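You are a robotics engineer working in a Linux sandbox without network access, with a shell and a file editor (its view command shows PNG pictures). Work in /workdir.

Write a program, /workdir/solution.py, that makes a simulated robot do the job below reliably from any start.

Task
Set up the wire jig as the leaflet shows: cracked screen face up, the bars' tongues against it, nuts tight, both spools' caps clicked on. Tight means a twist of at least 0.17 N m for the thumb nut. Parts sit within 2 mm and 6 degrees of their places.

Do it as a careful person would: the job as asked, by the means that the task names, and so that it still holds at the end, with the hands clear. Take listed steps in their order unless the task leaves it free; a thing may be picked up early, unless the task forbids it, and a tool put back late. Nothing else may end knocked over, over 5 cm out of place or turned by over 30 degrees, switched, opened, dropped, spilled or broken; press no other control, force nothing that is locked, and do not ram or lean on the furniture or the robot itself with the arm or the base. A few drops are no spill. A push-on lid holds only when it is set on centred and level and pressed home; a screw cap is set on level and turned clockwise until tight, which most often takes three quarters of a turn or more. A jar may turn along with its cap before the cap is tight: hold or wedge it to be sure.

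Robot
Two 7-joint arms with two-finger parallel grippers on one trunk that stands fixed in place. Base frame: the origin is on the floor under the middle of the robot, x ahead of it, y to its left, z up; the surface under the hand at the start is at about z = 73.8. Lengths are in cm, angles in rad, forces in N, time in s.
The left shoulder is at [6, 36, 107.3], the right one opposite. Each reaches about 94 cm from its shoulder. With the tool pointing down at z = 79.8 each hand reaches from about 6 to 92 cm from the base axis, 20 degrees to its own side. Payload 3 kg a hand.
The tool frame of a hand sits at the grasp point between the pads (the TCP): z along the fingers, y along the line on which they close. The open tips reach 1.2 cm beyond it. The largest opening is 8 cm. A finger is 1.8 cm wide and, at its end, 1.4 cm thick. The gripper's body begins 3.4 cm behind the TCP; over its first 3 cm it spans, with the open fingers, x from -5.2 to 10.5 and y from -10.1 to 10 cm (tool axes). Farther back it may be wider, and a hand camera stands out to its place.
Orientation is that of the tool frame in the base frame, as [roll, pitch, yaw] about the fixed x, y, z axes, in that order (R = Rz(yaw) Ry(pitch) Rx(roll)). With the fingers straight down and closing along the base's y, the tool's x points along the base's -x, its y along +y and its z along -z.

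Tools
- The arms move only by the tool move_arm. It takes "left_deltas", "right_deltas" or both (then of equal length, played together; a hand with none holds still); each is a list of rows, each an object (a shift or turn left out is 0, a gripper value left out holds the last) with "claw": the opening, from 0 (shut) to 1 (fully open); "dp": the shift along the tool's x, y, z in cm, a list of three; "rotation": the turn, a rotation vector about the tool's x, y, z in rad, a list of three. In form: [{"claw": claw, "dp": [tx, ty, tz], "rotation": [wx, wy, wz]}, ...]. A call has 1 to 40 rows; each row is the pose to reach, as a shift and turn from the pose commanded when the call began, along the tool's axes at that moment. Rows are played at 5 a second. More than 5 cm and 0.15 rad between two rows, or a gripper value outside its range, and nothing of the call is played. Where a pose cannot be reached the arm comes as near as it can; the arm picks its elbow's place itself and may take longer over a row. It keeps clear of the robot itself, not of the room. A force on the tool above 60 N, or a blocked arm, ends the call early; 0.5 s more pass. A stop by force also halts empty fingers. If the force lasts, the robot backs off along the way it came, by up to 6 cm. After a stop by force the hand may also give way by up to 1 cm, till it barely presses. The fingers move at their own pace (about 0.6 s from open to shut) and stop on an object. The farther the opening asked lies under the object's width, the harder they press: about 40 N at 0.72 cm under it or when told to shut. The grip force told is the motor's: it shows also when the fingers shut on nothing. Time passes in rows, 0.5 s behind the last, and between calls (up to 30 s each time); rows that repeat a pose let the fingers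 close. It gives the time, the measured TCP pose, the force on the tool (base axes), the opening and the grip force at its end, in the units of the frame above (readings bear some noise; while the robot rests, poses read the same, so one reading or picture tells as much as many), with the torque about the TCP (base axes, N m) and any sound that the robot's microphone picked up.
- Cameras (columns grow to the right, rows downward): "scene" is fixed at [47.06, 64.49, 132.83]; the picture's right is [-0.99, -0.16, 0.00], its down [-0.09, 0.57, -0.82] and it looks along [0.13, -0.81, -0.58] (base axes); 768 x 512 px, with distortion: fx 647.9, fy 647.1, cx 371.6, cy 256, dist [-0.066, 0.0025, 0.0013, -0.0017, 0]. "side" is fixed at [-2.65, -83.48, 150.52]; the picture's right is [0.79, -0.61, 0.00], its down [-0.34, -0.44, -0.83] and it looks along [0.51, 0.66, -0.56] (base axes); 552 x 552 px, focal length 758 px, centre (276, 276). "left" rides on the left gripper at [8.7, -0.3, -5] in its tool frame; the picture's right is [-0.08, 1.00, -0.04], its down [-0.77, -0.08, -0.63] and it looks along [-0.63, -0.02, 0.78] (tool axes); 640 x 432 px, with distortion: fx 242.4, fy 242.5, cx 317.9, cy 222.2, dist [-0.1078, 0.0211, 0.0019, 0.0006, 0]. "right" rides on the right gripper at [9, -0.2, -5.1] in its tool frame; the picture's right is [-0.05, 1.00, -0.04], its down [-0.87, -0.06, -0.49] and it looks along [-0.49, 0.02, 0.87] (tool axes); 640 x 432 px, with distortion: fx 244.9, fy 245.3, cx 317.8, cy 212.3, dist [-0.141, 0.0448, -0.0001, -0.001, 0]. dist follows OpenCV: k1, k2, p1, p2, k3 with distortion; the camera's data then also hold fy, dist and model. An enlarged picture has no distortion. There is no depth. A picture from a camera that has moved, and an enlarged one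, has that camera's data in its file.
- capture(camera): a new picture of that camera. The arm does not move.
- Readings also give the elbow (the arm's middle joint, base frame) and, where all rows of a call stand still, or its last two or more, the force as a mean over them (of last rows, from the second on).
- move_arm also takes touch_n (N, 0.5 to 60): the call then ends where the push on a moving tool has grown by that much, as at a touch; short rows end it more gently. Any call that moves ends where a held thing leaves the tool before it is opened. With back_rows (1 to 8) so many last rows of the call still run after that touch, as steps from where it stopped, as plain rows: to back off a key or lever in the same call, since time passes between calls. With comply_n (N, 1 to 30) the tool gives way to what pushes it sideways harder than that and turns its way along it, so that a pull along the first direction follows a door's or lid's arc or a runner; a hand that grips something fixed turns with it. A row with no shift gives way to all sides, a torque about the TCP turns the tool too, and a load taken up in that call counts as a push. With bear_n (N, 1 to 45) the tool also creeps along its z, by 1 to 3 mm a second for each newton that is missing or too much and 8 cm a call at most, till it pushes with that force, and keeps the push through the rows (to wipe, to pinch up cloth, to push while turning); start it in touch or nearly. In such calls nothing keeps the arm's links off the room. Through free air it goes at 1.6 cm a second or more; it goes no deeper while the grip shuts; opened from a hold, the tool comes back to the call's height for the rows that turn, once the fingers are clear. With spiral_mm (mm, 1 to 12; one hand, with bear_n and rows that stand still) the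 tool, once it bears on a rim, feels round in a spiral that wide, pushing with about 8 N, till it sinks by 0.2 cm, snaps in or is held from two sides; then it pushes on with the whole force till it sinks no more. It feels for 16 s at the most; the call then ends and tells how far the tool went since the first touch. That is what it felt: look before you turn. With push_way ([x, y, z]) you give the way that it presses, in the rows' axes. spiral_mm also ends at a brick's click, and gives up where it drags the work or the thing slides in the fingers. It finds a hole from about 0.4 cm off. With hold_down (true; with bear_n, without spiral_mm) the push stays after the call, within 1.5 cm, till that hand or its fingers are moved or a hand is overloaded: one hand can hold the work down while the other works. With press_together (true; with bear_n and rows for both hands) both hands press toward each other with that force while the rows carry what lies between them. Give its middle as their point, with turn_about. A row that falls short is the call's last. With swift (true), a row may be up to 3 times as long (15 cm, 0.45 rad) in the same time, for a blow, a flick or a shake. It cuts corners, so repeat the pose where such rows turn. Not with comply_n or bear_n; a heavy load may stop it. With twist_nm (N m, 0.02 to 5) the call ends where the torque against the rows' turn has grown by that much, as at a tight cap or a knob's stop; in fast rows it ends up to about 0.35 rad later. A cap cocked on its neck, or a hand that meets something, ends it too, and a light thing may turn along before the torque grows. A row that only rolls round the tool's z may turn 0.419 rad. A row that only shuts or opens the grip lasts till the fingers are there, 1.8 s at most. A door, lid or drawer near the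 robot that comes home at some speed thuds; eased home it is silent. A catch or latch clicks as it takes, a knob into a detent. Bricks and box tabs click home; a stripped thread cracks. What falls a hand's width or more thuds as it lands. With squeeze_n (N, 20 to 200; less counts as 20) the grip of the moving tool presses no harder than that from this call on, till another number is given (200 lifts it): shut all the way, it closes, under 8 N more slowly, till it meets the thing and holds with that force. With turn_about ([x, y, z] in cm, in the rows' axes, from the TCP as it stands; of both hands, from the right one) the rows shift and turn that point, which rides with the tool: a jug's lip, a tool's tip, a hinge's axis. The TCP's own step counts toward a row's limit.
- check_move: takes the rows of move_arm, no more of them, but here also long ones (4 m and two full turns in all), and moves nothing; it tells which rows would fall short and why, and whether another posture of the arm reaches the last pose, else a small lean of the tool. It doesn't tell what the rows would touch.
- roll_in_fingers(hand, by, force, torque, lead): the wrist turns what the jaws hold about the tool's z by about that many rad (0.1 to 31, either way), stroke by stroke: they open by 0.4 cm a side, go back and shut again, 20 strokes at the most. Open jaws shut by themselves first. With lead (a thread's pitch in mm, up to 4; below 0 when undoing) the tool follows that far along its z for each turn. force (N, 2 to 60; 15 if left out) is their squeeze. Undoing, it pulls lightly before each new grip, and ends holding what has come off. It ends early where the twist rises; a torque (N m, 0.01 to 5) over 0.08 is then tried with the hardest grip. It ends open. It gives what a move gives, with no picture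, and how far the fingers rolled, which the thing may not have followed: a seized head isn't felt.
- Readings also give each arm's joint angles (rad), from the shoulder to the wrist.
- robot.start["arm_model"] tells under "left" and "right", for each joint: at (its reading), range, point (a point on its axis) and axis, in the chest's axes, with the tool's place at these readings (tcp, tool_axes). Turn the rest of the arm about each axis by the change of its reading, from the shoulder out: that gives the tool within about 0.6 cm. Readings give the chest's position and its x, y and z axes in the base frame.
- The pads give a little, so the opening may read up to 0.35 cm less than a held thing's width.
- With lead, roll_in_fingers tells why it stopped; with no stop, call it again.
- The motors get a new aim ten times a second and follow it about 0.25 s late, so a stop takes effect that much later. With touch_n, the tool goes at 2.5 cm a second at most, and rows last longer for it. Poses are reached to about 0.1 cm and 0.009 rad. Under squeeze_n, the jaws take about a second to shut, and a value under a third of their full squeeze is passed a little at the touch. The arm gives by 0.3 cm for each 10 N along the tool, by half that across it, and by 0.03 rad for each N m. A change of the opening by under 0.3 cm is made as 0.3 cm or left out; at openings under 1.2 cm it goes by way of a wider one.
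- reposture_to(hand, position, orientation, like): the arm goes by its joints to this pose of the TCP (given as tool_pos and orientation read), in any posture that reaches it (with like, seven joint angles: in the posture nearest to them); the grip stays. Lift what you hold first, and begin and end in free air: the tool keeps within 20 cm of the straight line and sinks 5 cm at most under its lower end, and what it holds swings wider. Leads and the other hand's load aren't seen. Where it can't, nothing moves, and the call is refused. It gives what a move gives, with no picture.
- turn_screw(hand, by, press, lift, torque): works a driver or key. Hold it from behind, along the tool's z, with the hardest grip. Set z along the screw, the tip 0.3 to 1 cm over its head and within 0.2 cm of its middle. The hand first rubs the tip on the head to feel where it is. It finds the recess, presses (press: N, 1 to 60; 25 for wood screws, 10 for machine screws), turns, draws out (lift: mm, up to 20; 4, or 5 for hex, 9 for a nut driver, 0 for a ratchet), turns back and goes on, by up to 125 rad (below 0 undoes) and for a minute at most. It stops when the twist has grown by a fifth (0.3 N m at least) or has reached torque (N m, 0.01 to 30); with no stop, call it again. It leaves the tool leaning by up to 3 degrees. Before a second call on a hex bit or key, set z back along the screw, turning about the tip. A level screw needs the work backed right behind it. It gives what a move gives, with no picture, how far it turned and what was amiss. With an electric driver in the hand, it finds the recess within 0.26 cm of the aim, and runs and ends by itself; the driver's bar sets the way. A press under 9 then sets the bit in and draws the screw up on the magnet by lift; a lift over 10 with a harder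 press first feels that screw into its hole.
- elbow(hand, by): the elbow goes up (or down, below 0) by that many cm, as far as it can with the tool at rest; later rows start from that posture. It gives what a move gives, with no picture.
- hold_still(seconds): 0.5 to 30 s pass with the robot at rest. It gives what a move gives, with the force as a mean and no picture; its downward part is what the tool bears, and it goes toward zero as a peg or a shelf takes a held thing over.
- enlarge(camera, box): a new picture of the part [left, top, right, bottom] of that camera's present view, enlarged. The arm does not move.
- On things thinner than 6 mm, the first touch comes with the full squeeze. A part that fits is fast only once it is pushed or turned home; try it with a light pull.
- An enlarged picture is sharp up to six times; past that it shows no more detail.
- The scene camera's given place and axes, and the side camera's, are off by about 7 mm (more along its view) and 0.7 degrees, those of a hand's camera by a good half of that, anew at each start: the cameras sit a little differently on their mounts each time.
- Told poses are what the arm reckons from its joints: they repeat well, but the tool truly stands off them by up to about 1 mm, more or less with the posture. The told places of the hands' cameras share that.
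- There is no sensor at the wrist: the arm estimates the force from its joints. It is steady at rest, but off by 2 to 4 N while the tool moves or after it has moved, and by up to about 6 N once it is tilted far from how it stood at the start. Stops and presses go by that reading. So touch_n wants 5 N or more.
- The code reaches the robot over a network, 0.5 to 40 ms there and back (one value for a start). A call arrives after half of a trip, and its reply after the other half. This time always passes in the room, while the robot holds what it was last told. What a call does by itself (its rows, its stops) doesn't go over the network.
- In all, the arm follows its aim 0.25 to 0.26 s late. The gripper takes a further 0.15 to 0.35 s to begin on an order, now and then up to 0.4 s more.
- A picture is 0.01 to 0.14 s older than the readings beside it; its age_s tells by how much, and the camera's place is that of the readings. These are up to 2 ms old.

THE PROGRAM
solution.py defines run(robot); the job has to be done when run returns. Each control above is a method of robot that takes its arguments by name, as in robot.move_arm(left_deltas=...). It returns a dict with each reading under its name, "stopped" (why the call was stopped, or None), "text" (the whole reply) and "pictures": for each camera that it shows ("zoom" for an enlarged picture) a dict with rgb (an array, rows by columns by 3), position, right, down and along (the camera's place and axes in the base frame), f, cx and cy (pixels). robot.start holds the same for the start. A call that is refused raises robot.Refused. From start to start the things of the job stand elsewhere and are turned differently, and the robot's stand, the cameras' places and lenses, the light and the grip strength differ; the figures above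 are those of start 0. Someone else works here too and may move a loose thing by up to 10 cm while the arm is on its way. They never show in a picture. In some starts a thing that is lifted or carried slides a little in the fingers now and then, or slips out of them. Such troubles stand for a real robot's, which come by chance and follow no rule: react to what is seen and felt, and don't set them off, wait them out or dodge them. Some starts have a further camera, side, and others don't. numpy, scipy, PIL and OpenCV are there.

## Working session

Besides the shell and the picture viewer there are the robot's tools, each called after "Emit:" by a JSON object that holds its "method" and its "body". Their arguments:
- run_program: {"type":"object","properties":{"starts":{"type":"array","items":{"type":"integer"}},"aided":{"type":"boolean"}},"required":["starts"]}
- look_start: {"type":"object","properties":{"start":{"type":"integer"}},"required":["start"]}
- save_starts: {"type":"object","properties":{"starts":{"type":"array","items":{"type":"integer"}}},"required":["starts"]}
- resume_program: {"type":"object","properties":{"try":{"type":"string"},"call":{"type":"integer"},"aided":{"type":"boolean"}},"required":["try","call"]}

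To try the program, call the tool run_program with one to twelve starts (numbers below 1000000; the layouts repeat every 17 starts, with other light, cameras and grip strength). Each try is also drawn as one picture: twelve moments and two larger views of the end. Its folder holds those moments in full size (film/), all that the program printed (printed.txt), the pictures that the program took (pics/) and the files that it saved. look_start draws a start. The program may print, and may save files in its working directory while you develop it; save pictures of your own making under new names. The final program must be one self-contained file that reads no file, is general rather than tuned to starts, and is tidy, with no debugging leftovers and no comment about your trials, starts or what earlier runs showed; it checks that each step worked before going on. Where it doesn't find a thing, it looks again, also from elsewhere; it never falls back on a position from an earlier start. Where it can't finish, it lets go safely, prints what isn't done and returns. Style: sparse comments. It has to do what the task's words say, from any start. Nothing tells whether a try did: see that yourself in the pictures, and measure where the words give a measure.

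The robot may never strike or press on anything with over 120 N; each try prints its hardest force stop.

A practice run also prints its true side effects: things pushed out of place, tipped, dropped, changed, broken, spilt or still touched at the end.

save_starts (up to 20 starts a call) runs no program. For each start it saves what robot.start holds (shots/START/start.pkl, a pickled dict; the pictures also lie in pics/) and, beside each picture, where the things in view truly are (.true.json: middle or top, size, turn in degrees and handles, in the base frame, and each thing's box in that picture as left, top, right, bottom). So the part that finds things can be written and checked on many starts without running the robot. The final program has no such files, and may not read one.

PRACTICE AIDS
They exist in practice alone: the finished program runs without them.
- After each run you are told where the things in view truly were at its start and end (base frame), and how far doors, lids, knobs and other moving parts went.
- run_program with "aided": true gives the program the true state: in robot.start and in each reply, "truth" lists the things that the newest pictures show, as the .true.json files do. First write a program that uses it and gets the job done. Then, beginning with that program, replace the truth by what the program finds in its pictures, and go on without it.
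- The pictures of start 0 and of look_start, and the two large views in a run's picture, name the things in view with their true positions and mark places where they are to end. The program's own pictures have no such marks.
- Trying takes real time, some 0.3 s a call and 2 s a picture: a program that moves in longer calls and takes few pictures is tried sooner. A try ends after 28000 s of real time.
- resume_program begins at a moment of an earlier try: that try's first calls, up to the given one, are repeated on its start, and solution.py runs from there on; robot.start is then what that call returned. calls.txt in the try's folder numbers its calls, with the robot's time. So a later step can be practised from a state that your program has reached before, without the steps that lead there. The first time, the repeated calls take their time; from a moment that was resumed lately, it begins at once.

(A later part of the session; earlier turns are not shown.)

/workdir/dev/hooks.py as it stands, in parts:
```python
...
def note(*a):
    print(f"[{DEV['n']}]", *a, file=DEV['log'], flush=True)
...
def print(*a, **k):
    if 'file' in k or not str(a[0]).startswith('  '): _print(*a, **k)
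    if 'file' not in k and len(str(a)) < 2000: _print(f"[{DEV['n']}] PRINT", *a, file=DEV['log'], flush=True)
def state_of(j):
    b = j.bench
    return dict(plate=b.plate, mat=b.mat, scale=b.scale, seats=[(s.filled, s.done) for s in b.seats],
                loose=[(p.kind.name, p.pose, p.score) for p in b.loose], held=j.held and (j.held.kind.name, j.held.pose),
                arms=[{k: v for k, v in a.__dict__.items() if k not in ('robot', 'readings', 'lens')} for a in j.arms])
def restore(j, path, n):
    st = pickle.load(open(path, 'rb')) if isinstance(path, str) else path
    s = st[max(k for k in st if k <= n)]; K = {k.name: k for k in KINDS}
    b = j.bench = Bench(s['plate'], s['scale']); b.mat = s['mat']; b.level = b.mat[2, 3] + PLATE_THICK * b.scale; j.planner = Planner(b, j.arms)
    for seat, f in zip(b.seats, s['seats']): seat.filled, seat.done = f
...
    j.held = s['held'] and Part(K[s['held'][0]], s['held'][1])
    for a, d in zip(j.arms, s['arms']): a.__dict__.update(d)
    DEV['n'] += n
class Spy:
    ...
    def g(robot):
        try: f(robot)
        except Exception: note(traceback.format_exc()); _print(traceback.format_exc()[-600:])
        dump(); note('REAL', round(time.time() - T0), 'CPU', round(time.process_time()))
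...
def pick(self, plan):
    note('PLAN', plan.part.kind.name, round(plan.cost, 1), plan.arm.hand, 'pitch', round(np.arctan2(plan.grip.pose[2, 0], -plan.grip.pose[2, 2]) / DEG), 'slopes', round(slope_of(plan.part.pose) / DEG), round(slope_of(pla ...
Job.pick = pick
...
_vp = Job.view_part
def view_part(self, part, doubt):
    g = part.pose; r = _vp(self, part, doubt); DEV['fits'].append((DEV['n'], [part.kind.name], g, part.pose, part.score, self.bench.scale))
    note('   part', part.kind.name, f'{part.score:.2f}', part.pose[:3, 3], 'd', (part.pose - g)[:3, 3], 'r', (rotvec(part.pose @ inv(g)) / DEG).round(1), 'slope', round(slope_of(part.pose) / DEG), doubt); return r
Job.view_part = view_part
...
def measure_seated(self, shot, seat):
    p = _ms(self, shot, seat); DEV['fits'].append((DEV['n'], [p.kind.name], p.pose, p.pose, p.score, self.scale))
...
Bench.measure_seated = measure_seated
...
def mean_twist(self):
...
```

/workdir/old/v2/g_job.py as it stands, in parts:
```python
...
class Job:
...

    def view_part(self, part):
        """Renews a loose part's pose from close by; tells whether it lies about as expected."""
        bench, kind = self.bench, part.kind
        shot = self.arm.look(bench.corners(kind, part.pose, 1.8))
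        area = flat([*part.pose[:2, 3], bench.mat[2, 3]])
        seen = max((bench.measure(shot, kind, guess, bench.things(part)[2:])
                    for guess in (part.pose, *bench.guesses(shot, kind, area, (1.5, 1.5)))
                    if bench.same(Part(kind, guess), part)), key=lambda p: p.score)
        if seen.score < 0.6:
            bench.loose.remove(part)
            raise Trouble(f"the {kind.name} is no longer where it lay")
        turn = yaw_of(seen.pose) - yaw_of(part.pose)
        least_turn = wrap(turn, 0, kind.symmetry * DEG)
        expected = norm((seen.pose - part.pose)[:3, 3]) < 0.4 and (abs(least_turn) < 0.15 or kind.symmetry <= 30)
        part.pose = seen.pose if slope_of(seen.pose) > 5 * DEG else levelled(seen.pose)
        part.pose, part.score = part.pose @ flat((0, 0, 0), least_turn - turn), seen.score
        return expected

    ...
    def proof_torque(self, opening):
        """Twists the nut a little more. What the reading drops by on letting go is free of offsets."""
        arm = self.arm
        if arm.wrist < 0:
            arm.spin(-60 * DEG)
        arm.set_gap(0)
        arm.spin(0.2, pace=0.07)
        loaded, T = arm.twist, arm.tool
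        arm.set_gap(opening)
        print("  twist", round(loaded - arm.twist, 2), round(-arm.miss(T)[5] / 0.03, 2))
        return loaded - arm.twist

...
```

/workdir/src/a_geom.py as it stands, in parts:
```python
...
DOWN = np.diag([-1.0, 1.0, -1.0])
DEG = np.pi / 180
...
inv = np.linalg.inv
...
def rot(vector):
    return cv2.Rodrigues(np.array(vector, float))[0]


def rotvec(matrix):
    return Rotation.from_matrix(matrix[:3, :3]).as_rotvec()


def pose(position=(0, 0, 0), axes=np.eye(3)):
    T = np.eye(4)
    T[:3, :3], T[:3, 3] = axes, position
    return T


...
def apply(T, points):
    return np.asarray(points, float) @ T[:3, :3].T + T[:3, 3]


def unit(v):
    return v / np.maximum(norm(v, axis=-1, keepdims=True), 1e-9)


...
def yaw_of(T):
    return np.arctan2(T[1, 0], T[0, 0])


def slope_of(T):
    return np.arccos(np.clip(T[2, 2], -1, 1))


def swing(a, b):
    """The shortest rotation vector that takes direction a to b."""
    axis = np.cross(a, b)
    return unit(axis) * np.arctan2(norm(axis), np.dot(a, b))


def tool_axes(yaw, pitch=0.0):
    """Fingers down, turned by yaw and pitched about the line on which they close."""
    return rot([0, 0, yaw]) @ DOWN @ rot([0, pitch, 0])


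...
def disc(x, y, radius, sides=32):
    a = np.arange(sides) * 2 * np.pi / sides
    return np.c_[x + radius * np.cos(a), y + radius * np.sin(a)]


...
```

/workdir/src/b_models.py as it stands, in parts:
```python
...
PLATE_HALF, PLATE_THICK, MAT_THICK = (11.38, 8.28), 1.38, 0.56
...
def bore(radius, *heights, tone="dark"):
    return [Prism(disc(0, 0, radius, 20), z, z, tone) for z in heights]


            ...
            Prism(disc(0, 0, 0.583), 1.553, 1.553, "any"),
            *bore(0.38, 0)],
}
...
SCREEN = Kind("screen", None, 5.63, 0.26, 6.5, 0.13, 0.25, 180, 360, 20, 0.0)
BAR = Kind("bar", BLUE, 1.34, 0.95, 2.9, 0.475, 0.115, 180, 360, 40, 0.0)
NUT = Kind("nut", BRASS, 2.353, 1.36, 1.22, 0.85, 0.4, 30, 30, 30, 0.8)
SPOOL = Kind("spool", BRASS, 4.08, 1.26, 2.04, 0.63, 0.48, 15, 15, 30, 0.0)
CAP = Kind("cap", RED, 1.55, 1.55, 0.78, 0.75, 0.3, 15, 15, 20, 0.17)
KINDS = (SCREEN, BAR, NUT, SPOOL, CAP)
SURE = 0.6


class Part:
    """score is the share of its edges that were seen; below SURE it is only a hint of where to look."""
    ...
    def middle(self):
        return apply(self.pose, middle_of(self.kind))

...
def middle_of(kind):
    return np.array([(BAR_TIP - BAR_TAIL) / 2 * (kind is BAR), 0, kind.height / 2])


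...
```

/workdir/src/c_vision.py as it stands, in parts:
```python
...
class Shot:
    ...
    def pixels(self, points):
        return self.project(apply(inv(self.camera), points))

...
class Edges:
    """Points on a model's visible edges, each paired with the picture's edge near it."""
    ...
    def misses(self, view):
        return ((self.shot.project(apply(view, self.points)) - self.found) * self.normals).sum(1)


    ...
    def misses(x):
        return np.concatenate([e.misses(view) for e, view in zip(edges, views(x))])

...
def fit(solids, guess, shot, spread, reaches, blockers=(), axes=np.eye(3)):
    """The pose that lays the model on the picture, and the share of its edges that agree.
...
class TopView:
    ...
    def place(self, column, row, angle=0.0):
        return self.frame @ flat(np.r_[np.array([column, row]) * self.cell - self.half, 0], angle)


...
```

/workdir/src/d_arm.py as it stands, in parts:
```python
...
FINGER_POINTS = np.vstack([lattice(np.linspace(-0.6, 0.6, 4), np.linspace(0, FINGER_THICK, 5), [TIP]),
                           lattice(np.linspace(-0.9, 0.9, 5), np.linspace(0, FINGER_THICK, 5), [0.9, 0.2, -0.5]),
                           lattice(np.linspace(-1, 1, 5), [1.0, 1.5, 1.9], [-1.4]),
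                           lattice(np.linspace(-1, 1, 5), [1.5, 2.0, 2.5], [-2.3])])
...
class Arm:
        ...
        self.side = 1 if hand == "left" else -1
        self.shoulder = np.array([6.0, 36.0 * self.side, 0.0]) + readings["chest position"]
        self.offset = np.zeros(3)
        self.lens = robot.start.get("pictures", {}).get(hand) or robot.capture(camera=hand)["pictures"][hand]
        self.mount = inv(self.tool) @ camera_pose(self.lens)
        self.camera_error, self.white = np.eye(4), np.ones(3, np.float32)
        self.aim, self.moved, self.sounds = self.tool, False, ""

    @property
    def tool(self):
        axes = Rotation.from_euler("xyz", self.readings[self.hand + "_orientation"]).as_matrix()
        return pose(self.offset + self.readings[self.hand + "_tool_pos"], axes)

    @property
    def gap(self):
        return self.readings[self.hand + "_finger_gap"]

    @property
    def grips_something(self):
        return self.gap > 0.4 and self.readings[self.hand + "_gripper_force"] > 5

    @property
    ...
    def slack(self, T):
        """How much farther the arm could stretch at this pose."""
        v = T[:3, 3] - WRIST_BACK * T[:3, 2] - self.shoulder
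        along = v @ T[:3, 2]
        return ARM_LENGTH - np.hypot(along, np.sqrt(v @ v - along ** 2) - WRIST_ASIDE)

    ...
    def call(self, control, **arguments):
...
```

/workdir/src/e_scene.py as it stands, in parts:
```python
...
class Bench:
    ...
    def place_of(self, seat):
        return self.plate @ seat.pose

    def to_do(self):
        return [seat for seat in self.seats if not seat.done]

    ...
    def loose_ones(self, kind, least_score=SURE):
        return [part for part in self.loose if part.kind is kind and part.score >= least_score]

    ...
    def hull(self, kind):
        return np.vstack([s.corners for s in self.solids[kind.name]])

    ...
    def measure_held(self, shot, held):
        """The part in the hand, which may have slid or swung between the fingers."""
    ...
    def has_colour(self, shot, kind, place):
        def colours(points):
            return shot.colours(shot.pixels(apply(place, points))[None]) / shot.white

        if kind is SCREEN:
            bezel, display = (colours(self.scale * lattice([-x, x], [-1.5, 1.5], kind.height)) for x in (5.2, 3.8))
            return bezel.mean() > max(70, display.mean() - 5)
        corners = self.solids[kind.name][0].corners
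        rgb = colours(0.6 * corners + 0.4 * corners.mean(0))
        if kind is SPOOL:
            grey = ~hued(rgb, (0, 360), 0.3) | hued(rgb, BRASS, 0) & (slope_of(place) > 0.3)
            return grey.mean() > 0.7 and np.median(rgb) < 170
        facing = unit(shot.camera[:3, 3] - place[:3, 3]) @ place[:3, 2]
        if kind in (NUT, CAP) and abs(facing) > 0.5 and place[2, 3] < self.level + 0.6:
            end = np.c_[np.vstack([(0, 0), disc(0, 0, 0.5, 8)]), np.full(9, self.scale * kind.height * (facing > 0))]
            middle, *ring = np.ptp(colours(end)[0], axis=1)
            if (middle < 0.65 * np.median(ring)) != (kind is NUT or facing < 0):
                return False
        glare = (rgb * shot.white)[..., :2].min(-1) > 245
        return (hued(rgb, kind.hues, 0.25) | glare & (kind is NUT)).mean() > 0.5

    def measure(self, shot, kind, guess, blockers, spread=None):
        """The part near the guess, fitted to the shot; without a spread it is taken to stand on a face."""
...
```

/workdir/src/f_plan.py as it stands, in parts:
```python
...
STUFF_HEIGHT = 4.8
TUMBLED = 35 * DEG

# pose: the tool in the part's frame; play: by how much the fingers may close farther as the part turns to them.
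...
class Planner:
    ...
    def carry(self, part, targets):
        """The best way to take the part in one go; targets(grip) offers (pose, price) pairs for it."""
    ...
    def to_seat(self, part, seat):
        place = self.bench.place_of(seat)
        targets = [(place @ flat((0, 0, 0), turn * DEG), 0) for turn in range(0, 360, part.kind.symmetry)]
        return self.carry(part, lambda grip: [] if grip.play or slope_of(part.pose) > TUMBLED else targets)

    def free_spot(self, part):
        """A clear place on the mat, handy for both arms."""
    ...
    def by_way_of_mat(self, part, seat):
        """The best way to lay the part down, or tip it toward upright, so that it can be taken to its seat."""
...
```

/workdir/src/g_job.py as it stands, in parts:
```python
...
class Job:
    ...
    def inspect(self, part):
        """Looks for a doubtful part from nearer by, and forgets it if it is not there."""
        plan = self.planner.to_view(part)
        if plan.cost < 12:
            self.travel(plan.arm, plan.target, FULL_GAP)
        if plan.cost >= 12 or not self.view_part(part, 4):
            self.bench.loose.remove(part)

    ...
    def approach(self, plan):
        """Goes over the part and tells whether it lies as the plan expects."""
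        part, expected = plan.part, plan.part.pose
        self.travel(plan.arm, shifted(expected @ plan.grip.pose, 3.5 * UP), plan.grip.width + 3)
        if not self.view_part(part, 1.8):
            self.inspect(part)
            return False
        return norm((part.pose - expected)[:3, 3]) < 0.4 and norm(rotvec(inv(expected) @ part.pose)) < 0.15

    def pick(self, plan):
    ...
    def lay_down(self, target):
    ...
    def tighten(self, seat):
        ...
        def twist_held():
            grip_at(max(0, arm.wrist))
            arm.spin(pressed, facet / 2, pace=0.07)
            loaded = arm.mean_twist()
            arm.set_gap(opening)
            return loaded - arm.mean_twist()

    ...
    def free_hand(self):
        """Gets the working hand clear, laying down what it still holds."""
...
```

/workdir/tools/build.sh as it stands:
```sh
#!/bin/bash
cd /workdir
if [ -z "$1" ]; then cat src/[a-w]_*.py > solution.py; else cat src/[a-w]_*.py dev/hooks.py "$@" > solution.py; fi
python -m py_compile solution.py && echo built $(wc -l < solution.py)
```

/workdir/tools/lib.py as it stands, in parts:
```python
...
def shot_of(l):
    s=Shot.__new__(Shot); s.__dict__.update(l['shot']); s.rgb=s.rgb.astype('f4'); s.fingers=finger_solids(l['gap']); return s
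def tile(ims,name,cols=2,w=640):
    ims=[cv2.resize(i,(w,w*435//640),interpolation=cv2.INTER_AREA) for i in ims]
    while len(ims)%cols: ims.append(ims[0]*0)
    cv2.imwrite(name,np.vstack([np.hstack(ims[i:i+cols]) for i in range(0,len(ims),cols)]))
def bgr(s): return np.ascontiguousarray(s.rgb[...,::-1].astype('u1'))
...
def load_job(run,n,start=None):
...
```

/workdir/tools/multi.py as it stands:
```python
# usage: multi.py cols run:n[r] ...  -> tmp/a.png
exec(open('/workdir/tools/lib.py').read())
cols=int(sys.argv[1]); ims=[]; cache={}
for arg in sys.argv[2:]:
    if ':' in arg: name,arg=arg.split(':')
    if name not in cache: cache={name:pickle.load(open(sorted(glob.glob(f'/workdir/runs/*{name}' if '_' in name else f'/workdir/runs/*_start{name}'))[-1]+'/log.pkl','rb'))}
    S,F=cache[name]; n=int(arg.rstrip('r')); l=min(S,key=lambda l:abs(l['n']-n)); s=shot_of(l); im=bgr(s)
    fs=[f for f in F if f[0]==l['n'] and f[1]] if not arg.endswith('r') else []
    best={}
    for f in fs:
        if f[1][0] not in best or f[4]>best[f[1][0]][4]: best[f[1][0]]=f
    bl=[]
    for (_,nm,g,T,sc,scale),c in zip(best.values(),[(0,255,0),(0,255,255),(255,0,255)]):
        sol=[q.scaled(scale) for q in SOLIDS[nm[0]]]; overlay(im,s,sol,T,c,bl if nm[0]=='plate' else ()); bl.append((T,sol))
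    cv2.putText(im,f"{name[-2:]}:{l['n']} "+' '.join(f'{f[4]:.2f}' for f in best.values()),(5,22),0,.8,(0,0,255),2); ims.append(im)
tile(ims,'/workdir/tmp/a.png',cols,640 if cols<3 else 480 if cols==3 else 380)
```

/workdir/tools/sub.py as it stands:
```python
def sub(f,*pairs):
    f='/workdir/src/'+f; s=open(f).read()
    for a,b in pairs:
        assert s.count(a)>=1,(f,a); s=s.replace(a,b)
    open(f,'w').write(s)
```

```bash
cd /workdir && grep REP runs/023_start15/dev.txt | tail -20 | sed 's/\[(.*//' ; grep -h "twist" runs/022_start{3,7,8,9,11}/dev.txt | grep PRINT | awk '{printf "%s ", $4}'; echo; python - <<'E'
import sys
s=open('/workdir/dev/hooks.py').read()
for a,b in [
("loose=[(p.kind.name, p.pose) for p in b.loose]","loose=[(p.kind.name, p.pose, p.score) for p in b.loose]"),
("b.mat = s['mat']; j.planner","b.mat = s['mat']; b.level = b.mat[2, 3] + PLATE_THICK * b.scale; j.planner"),
("b.loose = [Part(K[k], p) for k, p in s['loose']]","b.loose = [Part(K[k], *p) for k, *p in s['loose']]"),
("'pitch', plan.grip.pitch, 'w'","'pitch', round(np.arctan2(plan.grip.pose[2, 0], -plan.grip.pose[2, 2]) / DEG), 'slopes', round(slope_of(plan.part.pose) / DEG), round(slope_of(plan.target) / DEG), 'w'"),
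("def view_part(self, part):\n    g = part.pose; r = _vp(self, part);","def view_part(self, part, doubt):\n    g = part.pose; r = _vp(self, part, doubt);"),
("(rotvec(part.pose @ inv(g)) / DEG).round(1), r); return r","(rotvec(part.pose @ inv(g)) / DEG).round(1), 'slope', round(slope_of(part.pose) / DEG), doubt); return r"),
("p.score, self.scale)); return p","p.score, self.scale))\n    off = inv(self.place_of(seat)) @ p.pose; note('   sits', seat.label, round(p.score, 2), off[:3, 3], (rotvec(off) / DEG).round(1)); return p"),
]:
    assert a in s,a
    s=s.replace(a,b)
s+='''_mt = Arm.mean_twist
def mean_twist(self):
    t = _mt(self); note('   twist', round(t, 2)); return t
Arm.mean_twist = mean_twist
_cal = calibrate
def calibrate(*a):
    r = _cal(*a); note('   cal', r[0][:3, 3], (rotvec(r[0]) / DEG).round(2), r[1][:3, 3], round(yaw_of(r[1]) / DEG, 2), round(r[2], 4), len(a[0])); return r
'''
open('/workdir/dev/hooks.py','w').write(s)
E
cat > tmp/t6.py <<'E'
exec(open('tools/lib.py').read())
def show(p):
    if p.cost==np.inf: return 'none'
    return f"{p.cost:.1f} {p.arm.hand} w{p.grip.width:.1f} pitch {np.arctan2(p.grip.pose[2,0],-p.grip.pose[2,2])/DEG:.0f} lean {180-slope_of(p.part.pose@p.grip.pose)/DEG:.0f}->{180-slope_of(p.target@p.grip.pose)/DEG:.0f} slope {slope_of(p.target)/DEG:.0f} slack {p.arm.slack(p.part.pose@p.grip.pose):.1f}"
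def both(j,part,seat,tag):
    t=time.time(); a=j.planner.to_seat(part,seat); t1=time.time(); b=j.planner.by_way_of_mat(part,seat)
    print(tag,'| direct',show(a),f'{t1-t:.1f}s','| detour',show(b),f'{time.time()-t1:.1f}s')
j=load_job('022_start14',181); b=j.bench
both(j,b.loose_ones(BAR)[0],b.to_do()[0],'far bar')
j=load_job('020_start0',54); b=j.bench
for kind,i in ((SCREEN,0),(BAR,1),(NUT,5),(SPOOL,9),(CAP,11)):
    part=b.loose_ones(kind)[0]; T=part.pose
    for ang in ((0,0),(90,0),(180,0),(0,90))[:1 if kind is SCREEN else 4 if kind is BAR else 2 if kind is SPOOL else 3]:
        R=T[:3,:3]@rot([ang[0]*DEG,-ang[1]*DEG,0]); part.pose=pose([*T[:2,3],T[2,3]-(b.hull(kind)@R[2]).min()],R)
        both(j,part,b.seats[i],f'{kind.name} {ang}')
    part.pose=T
for run,n in (('020_start0',441),('020_start1',267),('022_start6',155),('022_start6',277),('022_start12',249)):
    j=load_job(run,n-1); s=shot_of(j.shots[n]); p=j.bench.measure_held(s,j.held); d=inv(s.tool)@p.pose
    print(run,n,round(p.score,2),(d-j.held.pose)[:3,3],rotvec(d@inv(j.held.pose))/DEG)
E
python tmp/t6.py
```

```text
[326] REP 11 cmd 1.92 miss 0.003 [0.37, 0.19, 0.23, 0.09] 2.16 
[331] REP 12 cmd 1.98 miss 0.007 [0.03, 0.12, 0.2, 0.0] 2.16 
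[336] REP 13 cmd 2.04 miss -0.001 [0.24, 0.06, -0.01, 0.15] 2.16 
[341] REP 14 cmd 2.1 miss 0.003 [0.09, -0.11, 0.03, 0.07] 2.16 
[346] REP 15 cmd 2.16 miss 0.004 [0.49, 0.12, 0.07, 0.12] 2.16 
[351] REP 16 cmd 2.22 miss 0.004 [0.42, 0.21, 0.09, 0.14] 2.18 
[356] REP 17 cmd 2.28 miss 0.004 [0.43, 0.25, 0.3, 0.21] 2.19 
[361] REP open cmd 2.28 miss -0.005 [-0.12, -0.11, -0.09, -0.08] 2.9 
[366] REP shut cmd 2.28 miss 0.002 [0.17, 0.3, 0.16, 0.09] 2.19 
[371] REP turn cmd 2.36 miss 0.003 [0.31, 0.24, 0.08, 0.15] 2.22 
[376] REP open cmd 2.36 miss -0.006 [-0.18, -0.17, -0.18, -0.19] 2.93 
[381] REP shut cmd 2.36 miss 0.001 [-0.09, 0.01, 0.16, 0.02] 2.22 
[386] REP turn cmd 2.44 miss 0.003 [0.42, 0.34, 0.23, 0.18] 2.27 
[391] REP open cmd 2.44 miss -0.006 [-0.09, -0.06, -0.09, -0.06] 2.86 
[396] REP shut cmd 2.44 miss -0.001 [-0.07, 0.18, 0.06, 0.08] 2.27 
[401] REP turn cmd 2.52 miss 0.003 [0.33, 0.15, 0.2, 0.25] 2.29 
[406] REP open cmd 2.52 miss -0.006 [0.0, 0.01, 0.01, 0.0] 2.9 
[411] REP shut cmd 2.52 miss -0.005 [0.05, 0.15, 0.16, 0.07] 2.29 
[416] REP turn cmd 2.6 miss 0.001 [0.46, 0.26, 0.34, 0.19] 2.3 
[421] REP open cmd 2.6 miss -0.008 [0.2, 0.21, 0.19, 0.2] 2.9 
0.43 0.14 0.4 0.06 0.48 0.26 -0.03 -0.05 -0.14 0.47 -0.01 -0.02 0.28 -0.02 0.01 -0.12 0.33 0.24 0.28 -0.02 -0.01 0.53 0.5 0.05 0.05 0.59 0.25 0.41 0.4 0.38 -0.08 0.48 -0.18 0.3 -0.04 0.53 
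far bar | direct none 0.0s | detour 12.4 left w2.1 pitch 44 lean 34->44 slope 0 slack 2.7 7.3s
screen (0, 0) | direct 0.9 right w5.7 pitch 0 lean 0->0 slope 0 slack 19.4 0.1s | detour 0.9 right w5.7 pitch 0 lean 0->0 slope 0 slack 19.4 1.6s
bar (0, 0) | direct 1.6 left w1.3 pitch 0 lean 0->0 slope 0 slack 8.2 0.4s | detour 2.4 left w1.3 pitch 0 lean 0->0 slope 0 slack 8.2 8.1s
bar (90, 0) | direct none 0.0s | detour 21.8 left w4.6 pitch 66 lean 24->44 slope 22 slack 14.0 8.0s
bar (180, 0) | direct none 0.0s | detour 65.6 left w4.6 pitch 156 lean 24->44 slope 112 slack 13.8 8.3s
bar (0, 90) | direct none 0.3s | detour 16.9 left w1.3 pitch 66 lean 24->44 slope 22 slack 2.4 14.4s
nut (0, 0) | direct 1.2 right w2.4 pitch -8 lean 8->8 slope 0 slack 12.7 0.3s | detour 0.5 right w2.4 pitch 0 lean 0->0 slope 0 slack 10.2 0.8s
nut (90, 0) | direct none 0.0s | detour 17.3 right w2.4 pitch -50 lean 40->28 slope 22 slack 19.5 1.3s
nut (180, 0) | direct none 0.2s | detour 60.0 right w2.4 pitch -136 lean 44->28 slope 108 slack 17.2 1.4s
spool (0, 0) | direct 1.3 right w4.1 pitch 0 lean 0->0 slope 0 slack 23.6 1.0s | detour 3.3 left w4.1 pitch 0 lean 0->0 slope 0 slack 6.5 2.4s
spool (90, 0) | direct none 0.2s | detour 14.9 left w4.1 pitch 62 lean 28->44 slope 18 slack 13.4 3.4s
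cap (0, 0) | direct 0.2 right w1.6 pitch 0 lean 0->0 slope 0 slack 34.0 1.0s | detour 0.5 left w1.6 pitch 0 lean 0->0 slope 0 slack 9.0 1.9s
cap (90, 0) | direct none 0.2s | detour 14.3 left w1.6 pitch -46 lean 44->28 slope 18 slack 16.3 3.0s
cap (180, 0) | direct none 0.9s | detour 59.1 right w1.6 pitch -136 lean 44->28 slope 108 slack 27.2 3.9s
020_start0 441 0.86 [-0.06  -0.     0.254] [-0.171 -0.269  0.006]
020_start1 267 0.89 [0.004 0.027 0.218] [ 0.122  0.285 -1.82 ]
022_start6 155 0.83 [0.108 0.032 0.237] [ 0.029 -3.14  -0.125]
022_start6 277 0.9 [0.207 0.026 0.08 ] [0.431 5.079 0.481]
022_start12 249 0.76 [-0.159 -0.079  0.153] [-0.504  0.829 -0.199]
```

```bash
cd /workdir && cat > tmp/p.py <<'E'
exec(open('/workdir/tools/sub.py').read())
sub('d_arm.py',
('''
    def mean_twist(self):
        return np.mean([self.call("hold_still", seconds=0.5)[self.hand + "_torque"][2] for _ in range(3)])
''',''),
('''    @property
    def joints(self):''','''    @property
    def twist(self):
        return self.readings[self.hand + "_torque"][2]

    @property
    def joints(self):'''))
sub('g_job.py',('arm.mean_twist()','arm.twist'))
s=open('/workdir/dev/hooks.py').read()
a=s.index('_mt = Arm'); b=s.index('_cal = cal')
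open('/workdir/dev/hooks.py','w').write(s[:a]+s[b:])
E
python tmp/p.py; mkdir -p old/v3; cp src/* old/v3/
cat > dev/r3.py <<'E'
def tip(j,kind,arm,slope):
    b=j.bench; part=min(b.loose_ones(kind),key=lambda p:-slope_of(p.pose)*(slope_of(p.pose)>.6)*100-arm.slack(pose(p.middle,DOWN)))
    spot=j.planner.free_spot(part)
    def targets(g):
        if kind is BAR and g.width<3: return
        low=np.vstack([b.hull(kind),apply(g.pose,FINGER_POINTS+[0,0,.1])])
        for pitch in (-28,44):
            for yaw in range(0,360,30):
                axes=tool_axes(yaw*DEG,pitch*DEG)@g.pose[:3,:3].T
                T=pose(spot-[*axes[:2]@middle_of(kind),(low@axes[2]).min()],axes); yield T,abs(slope-slope_of(T)/DEG)/2
    for _ in range(3):
        plan=j.planner.carry(part,targets)
        if j.approach(plan): break
    j.pick(plan); part=j.lay_down(plan.target); note('TIPPED',kind.name,round(slope_of(part.pose)/DEG),part.score); return part
@dev
def run(robot):
    j=Job(robot); restore(j,'/workdir/runs/020_start0/state.pkl',54); j.arm=j.arms[0]; b=j.bench
    for kind,arm,i in ((CAP,j.arms[1],11),(BAR,j.arms[0],1),(NUT,j.arms[1],5)):
      try:
        for _ in range(3):
            part=tip(j,kind,arm,180)
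            if slope_of(part.pose)>2.5 or part.score<SURE: break
        for _ in range(6):
            if slope_of(part.pose)<TUMBLED or part.score<SURE: break
            plan=j.planner.by_way_of_mat(part,b.seats[i])
            if j.approach(plan):
                j.pick(plan); part=j.lay_down(plan.target); note('RIGHTED',kind.name,round(slope_of(part.pose)/DEG),part.score)
      except Trouble as t: note('TROUBLE',t); j.free_hand()
E
tools/build.sh dev/r3.py
```

```text
built 1673
```

Emit:
{"method": "resume_program", "body": {"try": "020_start0", "call": 54}}

```text
start 0: the program ran to its end; ended at 314 s after 92 calls; force stops 0; side effects: none; picture: runs/025_start0/film.png
truly, at the start (base frame, cm): cracked screen middle [54.0, 0.6, 75.2], turned -33.0 degrees; clamp bar middle [82.3, 12.9, 74.7], turned -179.0 degrees; clamp bar middle [73.7, 13.2, 74.9], turned 36.0 degrees; clamp bar middle [65.0, 20.2, 74.9], turned -156.0 degrees; clamp bar middle [60.6, 19.9, 74.9], turned -107.0 degrees; wire spool middle [57.9, -15.6, 75.0], turned -37.0 degrees; wire spool middle [53.9, -25.8, 75.0], turned 82.0 degrees; thumb nut middle [73.9, -21.7, 75.1], turned -139.0 degrees; thumb nut middle [69.4, -28.1, 75.1], turned -37.0 degrees; thumb nut middle [61.3, -22.5, 75.1], turned -10.0 degrees; thumb nut middle [60.6, -30.1, 75.1], turned -59.0 degrees; spindle cap middle [48.4, -20.6, 75.2], turned -31.0 degrees; spindle cap middle [45.2, -25.0, 75.2], turned 158.0 degrees; jig board middle [63.2, -1.4, 74.4], turned -99.0 degrees; wire jig plate middle [69.2, -2.4, 76.4], turned -99.0 degrees; spray cap middle [63.7, -52.3, 75.2], turned 26.0 degrees
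truly, at the end (base frame, cm): cracked screen middle [54.1, 0.6, 75.2], turned -33.0 degrees; clamp bar middle [82.4, 12.9, 74.7], turned -179.0 degrees; clamp bar middle [73.8, 13.2, 74.9], turned 36.0 degrees; clamp bar middle [65.0, 20.2, 74.9], turned -156.0 degrees; clamp bar middle [49.0, -10.0, 74.9], turned -89.0 degrees; wire spool middle [57.9, -15.6, 75.0], turned -37.0 degrees; wire spool middle [53.9, -25.8, 75.0], turned 82.0 degrees; thumb nut middle [73.9, -21.7, 75.1], turned -139.0 degrees; thumb nut middle [69.4, -28.1, 75.1], turned -37.0 degrees; thumb nut middle [61.3, -22.5, 75.1], turned -10.0 degrees; thumb nut middle [52.4, 9.5, 75.5], turned -148.0 degrees; spindle cap middle [48.4, -20.6, 75.2], turned -31.0 degrees; spindle cap middle [50.6, -13.1, 75.1], turned 140.0 degrees; jig board middle [63.3, -1.5, 74.4], turned -99.0 degrees; wire jig plate middle [69.2, -2.4, 76.4], turned -99.0 degrees; swab tube middle [74.7, 39.0, 78.6], turned 75.0 degrees
```

```bash
cd /workdir && grep -v "travel/\|rise/\|park/\|straddle/move" runs/025_start0/dev.txt | cut -c1-170; python tools/multi.py 4 025_start0:$(python -c "
import pickle;print(*[l['n'] for l in pickle.load(open('runs/025_start0/log.pkl','rb'))[0]])")
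```

```text
[61]    part cap 0.96 [ 45.27  -24.981  74.385] d [ 0.003 -0.005  0.032] r [ 0.1 -0.1  0. ] slope 0 1.8
[61] PLAN cap 59.0 right pitch 44 slopes 0 72 w 1.6 at [ 45.27  -24.981  74.385] to [50.593 -8.158 75.094]
[63] <genexpr>/feel R5 touch_n=8 t 117.7 [45.14, -24.49, 76.07] F [-0.6, 2.9, 0.7] T 0.22 g 2.5 0.1 J -0.1 0.6 0.6 -0.2 
[64] pick/set_gap R2 squeeze_n=20 t 119.2 [45.13, -24.46, 76.09] F [-0.2, 2.6, 0.0] T 0.24 g 1.47 17.9 J -0.1 0.6 0.6 -0.2 
[65] TROUBLE the right arm did not get through (stopped in row 14 (right hand): the held thing left the tool; the commanded pose is now the measured one)
[67] let_go/set_gap R2 t 125.2 [48.02, -13.49, 83.09] F [-2.1, 0.0, 1.6] T 0.1 g 0.99 0.0 J -0.2 0.3 0.6 0.7 
[73]    part bar 0.89 [60.458 19.376 74.338] d [-0.028  0.02  -0.007] r [ 0.1  0.3 -0.1] slope 0 1.8
[73] PLAN bar 62.7 left pitch 44 slopes 0 72 w 4.6 at [60.458 19.376 74.338] to [ 49.462 -10.687  74.994]
[75] <genexpr>/feel L5 touch_n=8 t 142.6 [61.13, 19.71, 75.91] F [-1.4, 1.0, 7.9] T 0.01 g 5.47 0.0 J 0.2 1.0 0.1 0.0 
[76] pick/set_gap L2 squeeze_n=40 t 144.2 [61.16, 19.71, 75.91] F [-1.8, 1.6, 8.7] T -0.05 g 4.51 40.3 J 0.2 1.0 0.1 0.0 
[78] lay_down/feel L8 touch_n=6 t 150.7 [49.23, -9.28, 76.08] F [0.8, -1.3, 3.3] T -0.01 g 4.51 39.1 J 0.6 0.7 0.2 -0.3 stopped in row 8 (left hand): touch
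[79] let_go/set_gap L2 t 151.8 [49.23, -9.28, 76.08] F [1.0, -1.5, 2.9] T 0.0 g 5.41 0.1 J 0.6 0.7 0.2 -0.3 
[83]    part bar 0.89 [ 49.259 -10.411  74.947] d [-0.202  0.276 -0.047] r [-15.4  -8.1   0.1] slope 89 4
[83] TIPPED bar 89 0.8876702508960574
[88]    part bar 0.90 [ 49.224 -10.36   74.926] d [-0.035  0.051 -0.021] r [-0.2 -0.3  0.3] slope 90 1.8
[88] PLAN bar 18.0 right pitch 133 slopes 90 161 w 4.6 at [ 49.224 -10.36   74.926] to [ 49.873 -10.576  75.474]
[90] <genexpr>/feel R6 touch_n=8 t 179.3 [49.77, -10.38, 75.88] F [-0.8, -0.1, 2.8] T -0.08 g 5.6 0.0 J -0.1 0.7 0.4 0.7 
[91] pick/set_gap R2 squeeze_n=40 t 181.0 [49.77, -10.4, 75.89] F [-0.6, -0.2, 0.5] T -0.18 g 4.51 40.1 J -0.1 0.7 0.4 0.7 
[93] lay_down/feel R8 touch_n=6 t 187.4 [49.01, -10.06, 76.73] F [-2.3, 2.9, 5.4] T 0.06 g 4.51 40.4 J 1.2 0.6 -0.5 0.6 stopped in row 7 (right hand): touch
[94] let_go/set_gap R2 t 189.1 [49.01, -10.07, 76.75] F [-2.3, 2.6, 4.6] T 0.04 g 5.41 0.1 J 1.2 0.6 -0.5 0.6 
[98]    part bar 0.84 [ 49.008 -10.62   75.417] d [-0.864 -0.045 -0.057] r [  0.3 -19.6   1.1] slope 179 4
[98] TIPPED bar 179 0.8436334526235463
[103]    part bar 0.74 [ 49.167 -10.483  74.524] d [ 0.159  0.138 -0.893] r [ -3.8 174.6   4.2] slope 7 1.8
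[108]    part nut 0.94 [ 60.591 -30.141  74.393] d [-0.105 -0.043  0.043] r [-0.1 -0.1  3. ] slope 0 1.8
[108] PLAN nut 58.9 right pitch 44 slopes 0 72 w 2.4 at [ 60.591 -30.141  74.393] to [53.411  9.35  75.359]
[110] <genexpr>/feel R5 touch_n=8 t 236.8 [60.9, -29.84, 76.13] F [0.2, 2.2, -0.3] T 0.2 g 3.3 0.1 J 0.4 0.9 -0.2 -0.4 
[111] pick/set_gap R2 squeeze_n=30 t 238.3 [60.89, -29.85, 76.11] F [0.0, 2.3, -0.3] T 0.22 g 2.24 27.3 J 0.4 0.9 -0.2 -0.4 
[113] lay_down/feel R8 touch_n=6 t 244.8 [51.85, 9.3, 76.31] F [-1.4, 0.9, 6.9] T 0.21 g 2.27 26.8 J 1.3 0.8 -0.5 1.4 
[114] let_go/set_gap R2 t 246.1 [51.85, 9.31, 76.12] F [-1.0, 1.7, 3.9] T 0.26 g 3.17 0.1 J 1.3 0.8 -0.5 1.4 
[118]    part nut 0.85 [53.086  9.304 75.43 ] d [-0.325 -0.046  0.071] r [  9.6 -18.5   1.2] slope 91 4
[118] TIPPED nut 91 0.8516210678875111
[123]    part nut 0.91 [53.056  9.293 75.484] d [-0.03  -0.011  0.054] r [-0.1  0.8  0.6] slope 90 1.8
[123] PLAN nut 16.5 left pitch 135 slopes 90 163 w 2.4 at [53.056  9.293 75.484] to [52.865  9.176 76.01 ]
[125] <genexpr>/feel L5 touch_n=8 t 270.8 [52.8, 9.14, 76.44] F [-0.2, -0.5, 3.6] T -0.05 g 3.3 0.0 J 0.2 0.9 0.2 0.6 
[126] pick/set_gap L2 squeeze_n=30 t 272.1 [52.81, 9.14, 76.44] F [-0.1, -0.6, 3.8] T -0.06 g 2.27 27.7 J 0.2 0.9 0.2 0.6 
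[128] lay_down/feel L8 touch_n=6 t 279.3 [52.39, 10.07, 76.08] F [1.5, -3.6, 2.0] T 0.05 g 2.27 27.4 J -0.2 0.7 0.6 -0.9 stopped in row 8 (left hand): touch
[129] let_go/set_gap L2 t 280.6 [52.39, 10.07, 76.08] F [1.4, -3.6, 2.1] T 0.04 g 3.17 0.1 J -0.2 0.7 0.6 -0.9 
[133]    part nut 0.79 [52.706  9.569 75.748] d [-0.16   0.393 -0.262] r [-15.3  -8.6  -1.7] slope 180 4
[133] TIPPED nut 180 0.7881961344278994
[136]    part nut 0.84 [52.712  9.557 75.753] d [ 0.006 -0.012  0.005] r [-0.5  0.2  0. ] slope 179 1.8
[136] PLAN nut 59.8 left pitch -136 slopes 179 108 w 2.4 at [52.712  9.557 75.753] to [52.441  9.911 75.899]
[138] <genexpr>/feel L6 touch_n=8 t 300.6 [52.45, 9.06, 75.89] F [-0.8, -1.8, 3.4] T 0.08 g 3.3 0.0 J 0.7 0.7 0.0 -0.5 
[139] pick/set_gap L2 squeeze_n=30 t 302.5 [52.38, 9.11, 75.89] F [-1.0, -0.1, 5.1] T 0.17 g 2.24 26.7 J 0.7 0.7 0.0 -0.5 
[141] lay_down/feel L8 touch_n=6 t 309.1 [52.49, 9.82, 76.48] F [1.6, -2.7, 6.1] T -0.12 g 2.24 27.1 J -0.1 0.7 0.4 -0.4 
[142] let_go/set_gap L2 t 310.9 [52.49, 9.8, 76.49] F [1.9, -2.2, 1.6] T -0.08 g 3.14 0.1 J -0.1 0.7 0.4 -0.4 
[146]    part nut 0.00 [52.441  9.911 75.899] d [0. 0. 0.] r [-0. -0.  0.] slope 108 4
[146] RIGHTED nut 108 0.0
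[146] REAL 260 CPU 50
```

View /workdir/tmp/a.png

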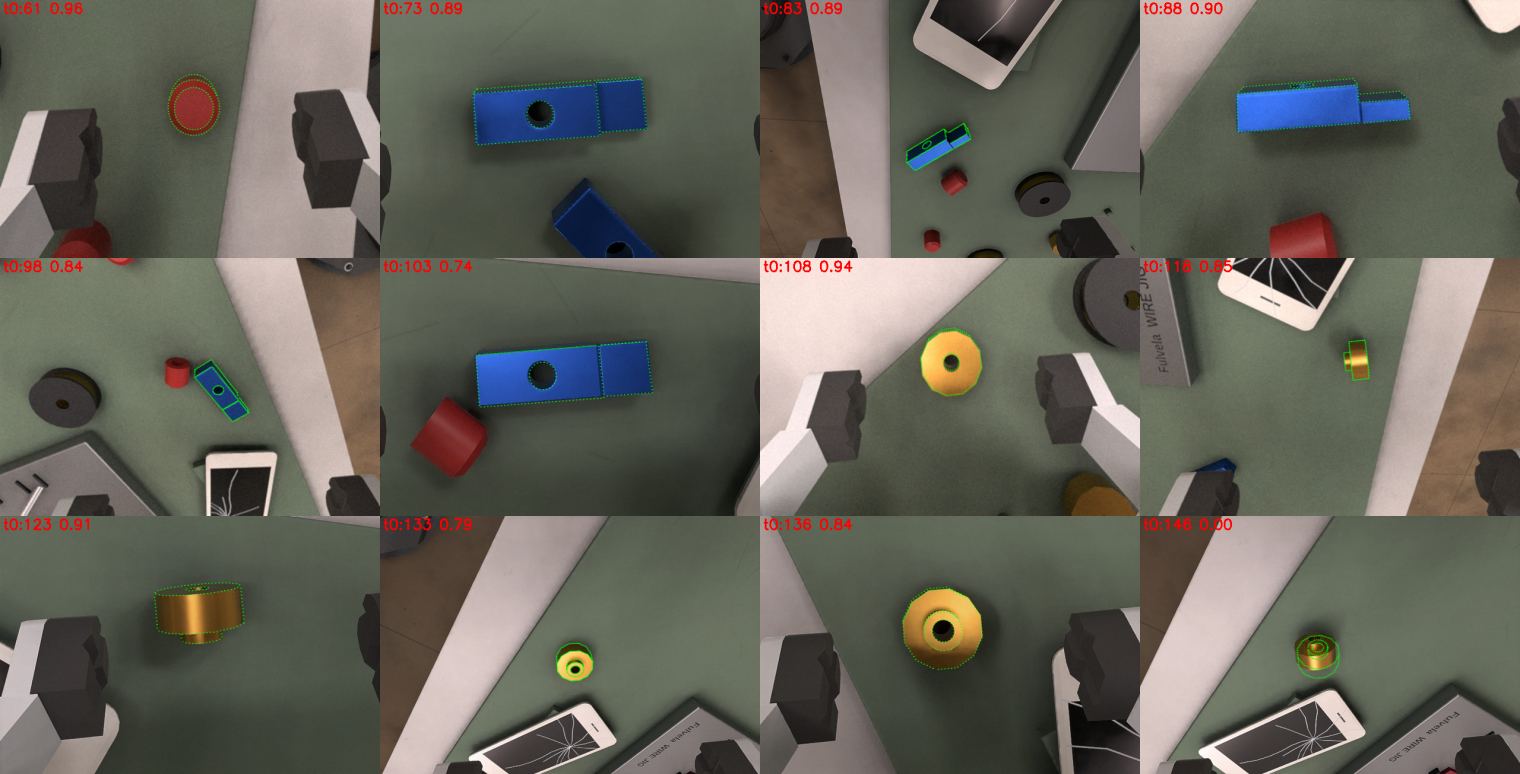

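```bash
cd /workdir && cat >> tools/lib.py <<'E'
def detail(b,s,kind,T,blockers=(),z=2,txt=''):
    im=bgr(s); e=Edges(b.solids[kind.name],T,s,.06,blockers); ok=np.abs(e.misses(inv(s.camera)@T))<e.reach/2
    c=s.pixels(Part(kind,T).middle[None])[0]; im=cv2.resize(im,None,fx=z,fy=z)
    for u,w,o in zip(s.pixels(apply(T,e.points)),e.weight,ok): cv2.circle(im,tuple(np.round(((u+.5)*z-.5)*16).astype(int)),16,(0,255,0) if o and w>.5 else (0,0,255) if w>.5 else (255,0,255),-1,cv2.LINE_AA,4)
    im=cv2.getRectSubPix(im,(560,380),tuple(map(float,c*z))); cv2.putText(im,txt,(5,22),0,.8,(0,0,255),2); return im
E
cat > tmp/t7.py <<'E'
exec(open('tools/lib.py').read())
ims=[]
j=load_job('025_start0',102); b=j.bench; part=[p for p in b.loose if p.kind is BAR and slope_of(p.pose)>2][0]
for n,z in ((103,1.6),(98,4)):
    s=shot_of(j.shots[n])
    for T in (part.pose,part.pose@pose([0,0,.95],np.diag([1,-1,-1]))):
        p=b.measure(s,BAR,T,(),(1,1,1,.4,.4,.4)); q=b.measure(s,BAR,T,()); ims.append(detail(b,s,BAR,q.pose,z=z,txt=f'free {p.score:.2f} flat {q.score:.2f} s{slope_of(p.pose)/DEG:.0f}'))
j=load_job('025_start0',145); b=j.bench; part=b.loose[-1]; s=shot_of(j.shots[146])
T=pose([52.4,9.5,75.55],rot(swing(part.pose[:3,2],unit(part.pose[:3,2]*[1,1,0])))@part.pose[:3,:3])@pose([0,0,-.68])
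T,sc=fit(b.solids['nut'],T,s,(1,1,1,.4,.4,.4),(.4,.4,.2,.1,.06)); ims.append(detail(b,s,NUT,T,z=4,txt=f'{sc:.2f} {b.has_colour(s,NUT,T)}'))
print(s.colours(s.pixels(apply(T,np.c_[np.vstack([(0,0),disc(0,0,.5,8)]),np.zeros(9)]))[None]).round())
s=shot_of(j.shots[98]); ims.append(cv2.getRectSubPix(cv2.resize(bgr(s),None,fx=5,fy=5),(560,380),tuple(map(float,5*s.pixels(np.array([[50.6,-13.1,75.1]]))[0]))))
tile(ims,'tmp/a.png',3,500)
E
python tmp/t7.py
```

```text
[[[64. 35. 15.]
  [73. 48.  2.]
  [66. 50. 17.]
  [65. 51. 17.]
  [63. 51. 21.]
  [55. 46. 20.]
  [60. 49. 17.]
  [61. 49. 16.]
  [64. 49. 16.]]]
```

View /workdir/tmp/a.png

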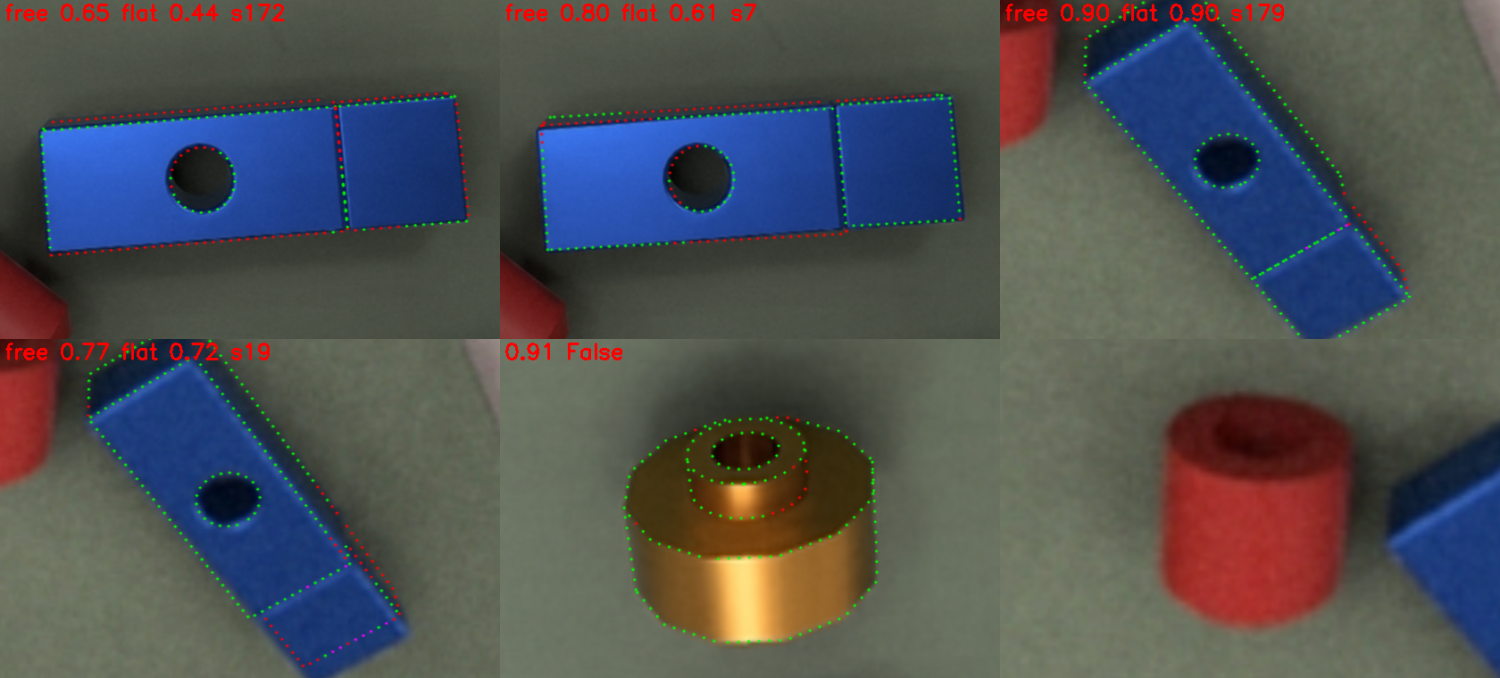

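```bash
cd /workdir && cat > tmp/p.py <<'E'
exec(open('/workdir/tools/sub.py').read())
sub('e_scene.py',
('''        facing = unit(shot.camera[:3, 3] - place[:3, 3]) @ place[:3, 2]
        if kind in (NUT, CAP) and abs(facing) > 0.5 and place[2, 3] < self.level + 0.6:
            end = np.c_[np.vstack([(0, 0), disc(0, 0, 0.5, 8)]), np.full(9, self.scale * kind.height * (facing > 0))]
            middle, *ring = np.ptp(colours(end)[0], axis=1)
            if (middle < 0.65 * np.median(ring)) != (kind is NUT or facing < 0):
''','''        if kind in (NUT, CAP) and slope_of(place) < TUMBLED and place[2, 3] < self.level + 0.6:
            top = np.c_[np.vstack([(0, 0), disc(0, 0, 0.52, 8)]), np.full(9, self.scale * kind.height)]
            middle, *ring = np.ptp(colours(top)[0], axis=1)
            if (middle < 0.7 * np.median(ring)) != (kind is NUT):
'''))
sub('f_plan.py',('TUMBLED = 35 * DEG\n',''))
sub('b_models.py',('SURE = 0.6\n','SURE, TUMBLED = 0.6, 35 * DEG\n'),('*bore(0.38, 0)','*bore(0.39, 0)'))
sub('g_job.py',
('''        if not self.view_part(part, 1.8):
            self.inspect(part)
''','''        if slope_of(expected) < TUMBLED and not self.view_part(part, 1.8):
            self.planner.failed.append((plan.arm, expected @ plan.grip.pose))
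            self.inspect(part)
'''))
E
python tmp/p.py; tools/build.sh dev/r3.py
```

```text
built 1672
```

Emit:
{"method": "resume_program", "body": {"try": "020_start0", "call": 54}}

```text
start 0: the program ran to its end; ended at 520 s after 175 calls; force stops 0; side effects: none; picture: runs/026_start0/film.png
truly, at the start (base frame, cm): cracked screen middle [54.0, 0.6, 75.2], turned -33.0 degrees; clamp bar middle [82.3, 12.9, 74.7], turned -179.0 degrees; clamp bar middle [73.7, 13.2, 74.9], turned 36.0 degrees; clamp bar middle [65.0, 20.2, 74.9], turned -156.0 degrees; clamp bar middle [60.6, 19.9, 74.9], turned -107.0 degrees; wire spool middle [57.9, -15.6, 75.0], turned -37.0 degrees; wire spool middle [53.9, -25.8, 75.0], turned 82.0 degrees; thumb nut middle [73.9, -21.7, 75.1], turned -139.0 degrees; thumb nut middle [69.4, -28.1, 75.1], turned -37.0 degrees; thumb nut middle [61.3, -22.5, 75.1], turned -10.0 degrees; thumb nut middle [60.6, -30.1, 75.1], turned -59.0 degrees; spindle cap middle [48.4, -20.6, 75.2], turned -31.0 degrees; spindle cap middle [45.2, -25.0, 75.2], turned 158.0 degrees; jig board middle [63.2, -1.4, 74.4], turned -99.0 degrees; wire jig plate middle [69.2, -2.4, 76.4], turned -99.0 degrees; spray cap middle [63.7, -52.3, 75.2], turned 26.0 degrees
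truly, at the end (base frame, cm): cracked screen middle [54.0, 0.5, 75.2], turned -34.0 degrees; clamp bar middle [82.3, 12.9, 74.7], turned -179.0 degrees; clamp bar middle [73.7, 13.2, 74.9], turned 36.0 degrees; clamp bar middle [65.0, 20.2, 74.9], turned -156.0 degrees; clamp bar middle [52.9, 10.6, 74.9], turned 151.0 degrees; wire spool middle [57.9, -15.6, 75.0], turned -37.0 degrees; wire spool middle [53.9, -25.8, 75.0], turned 82.0 degrees; thumb nut middle [73.9, -21.7, 75.1], turned -139.0 degrees; thumb nut middle [69.4, -28.1, 75.1], turned -37.0 degrees; thumb nut middle [61.3, -22.5, 75.1], turned -10.0 degrees; thumb nut middle [54.0, -9.3, 75.1], turned -161.0 degrees; spindle cap middle [48.4, -20.6, 75.2], turned -31.0 degrees; spindle cap middle [49.8, -8.7, 75.2], turned -35.0 degrees; jig board middle [63.3, -1.4, 74.4], turned -99.0 degrees; wire jig plate middle [69.2, -2.4, 76.4], turned -99.0 degrees; wire jig leaflet middle [95.0, -11.7, 87.8], turned -100.0 degrees
```

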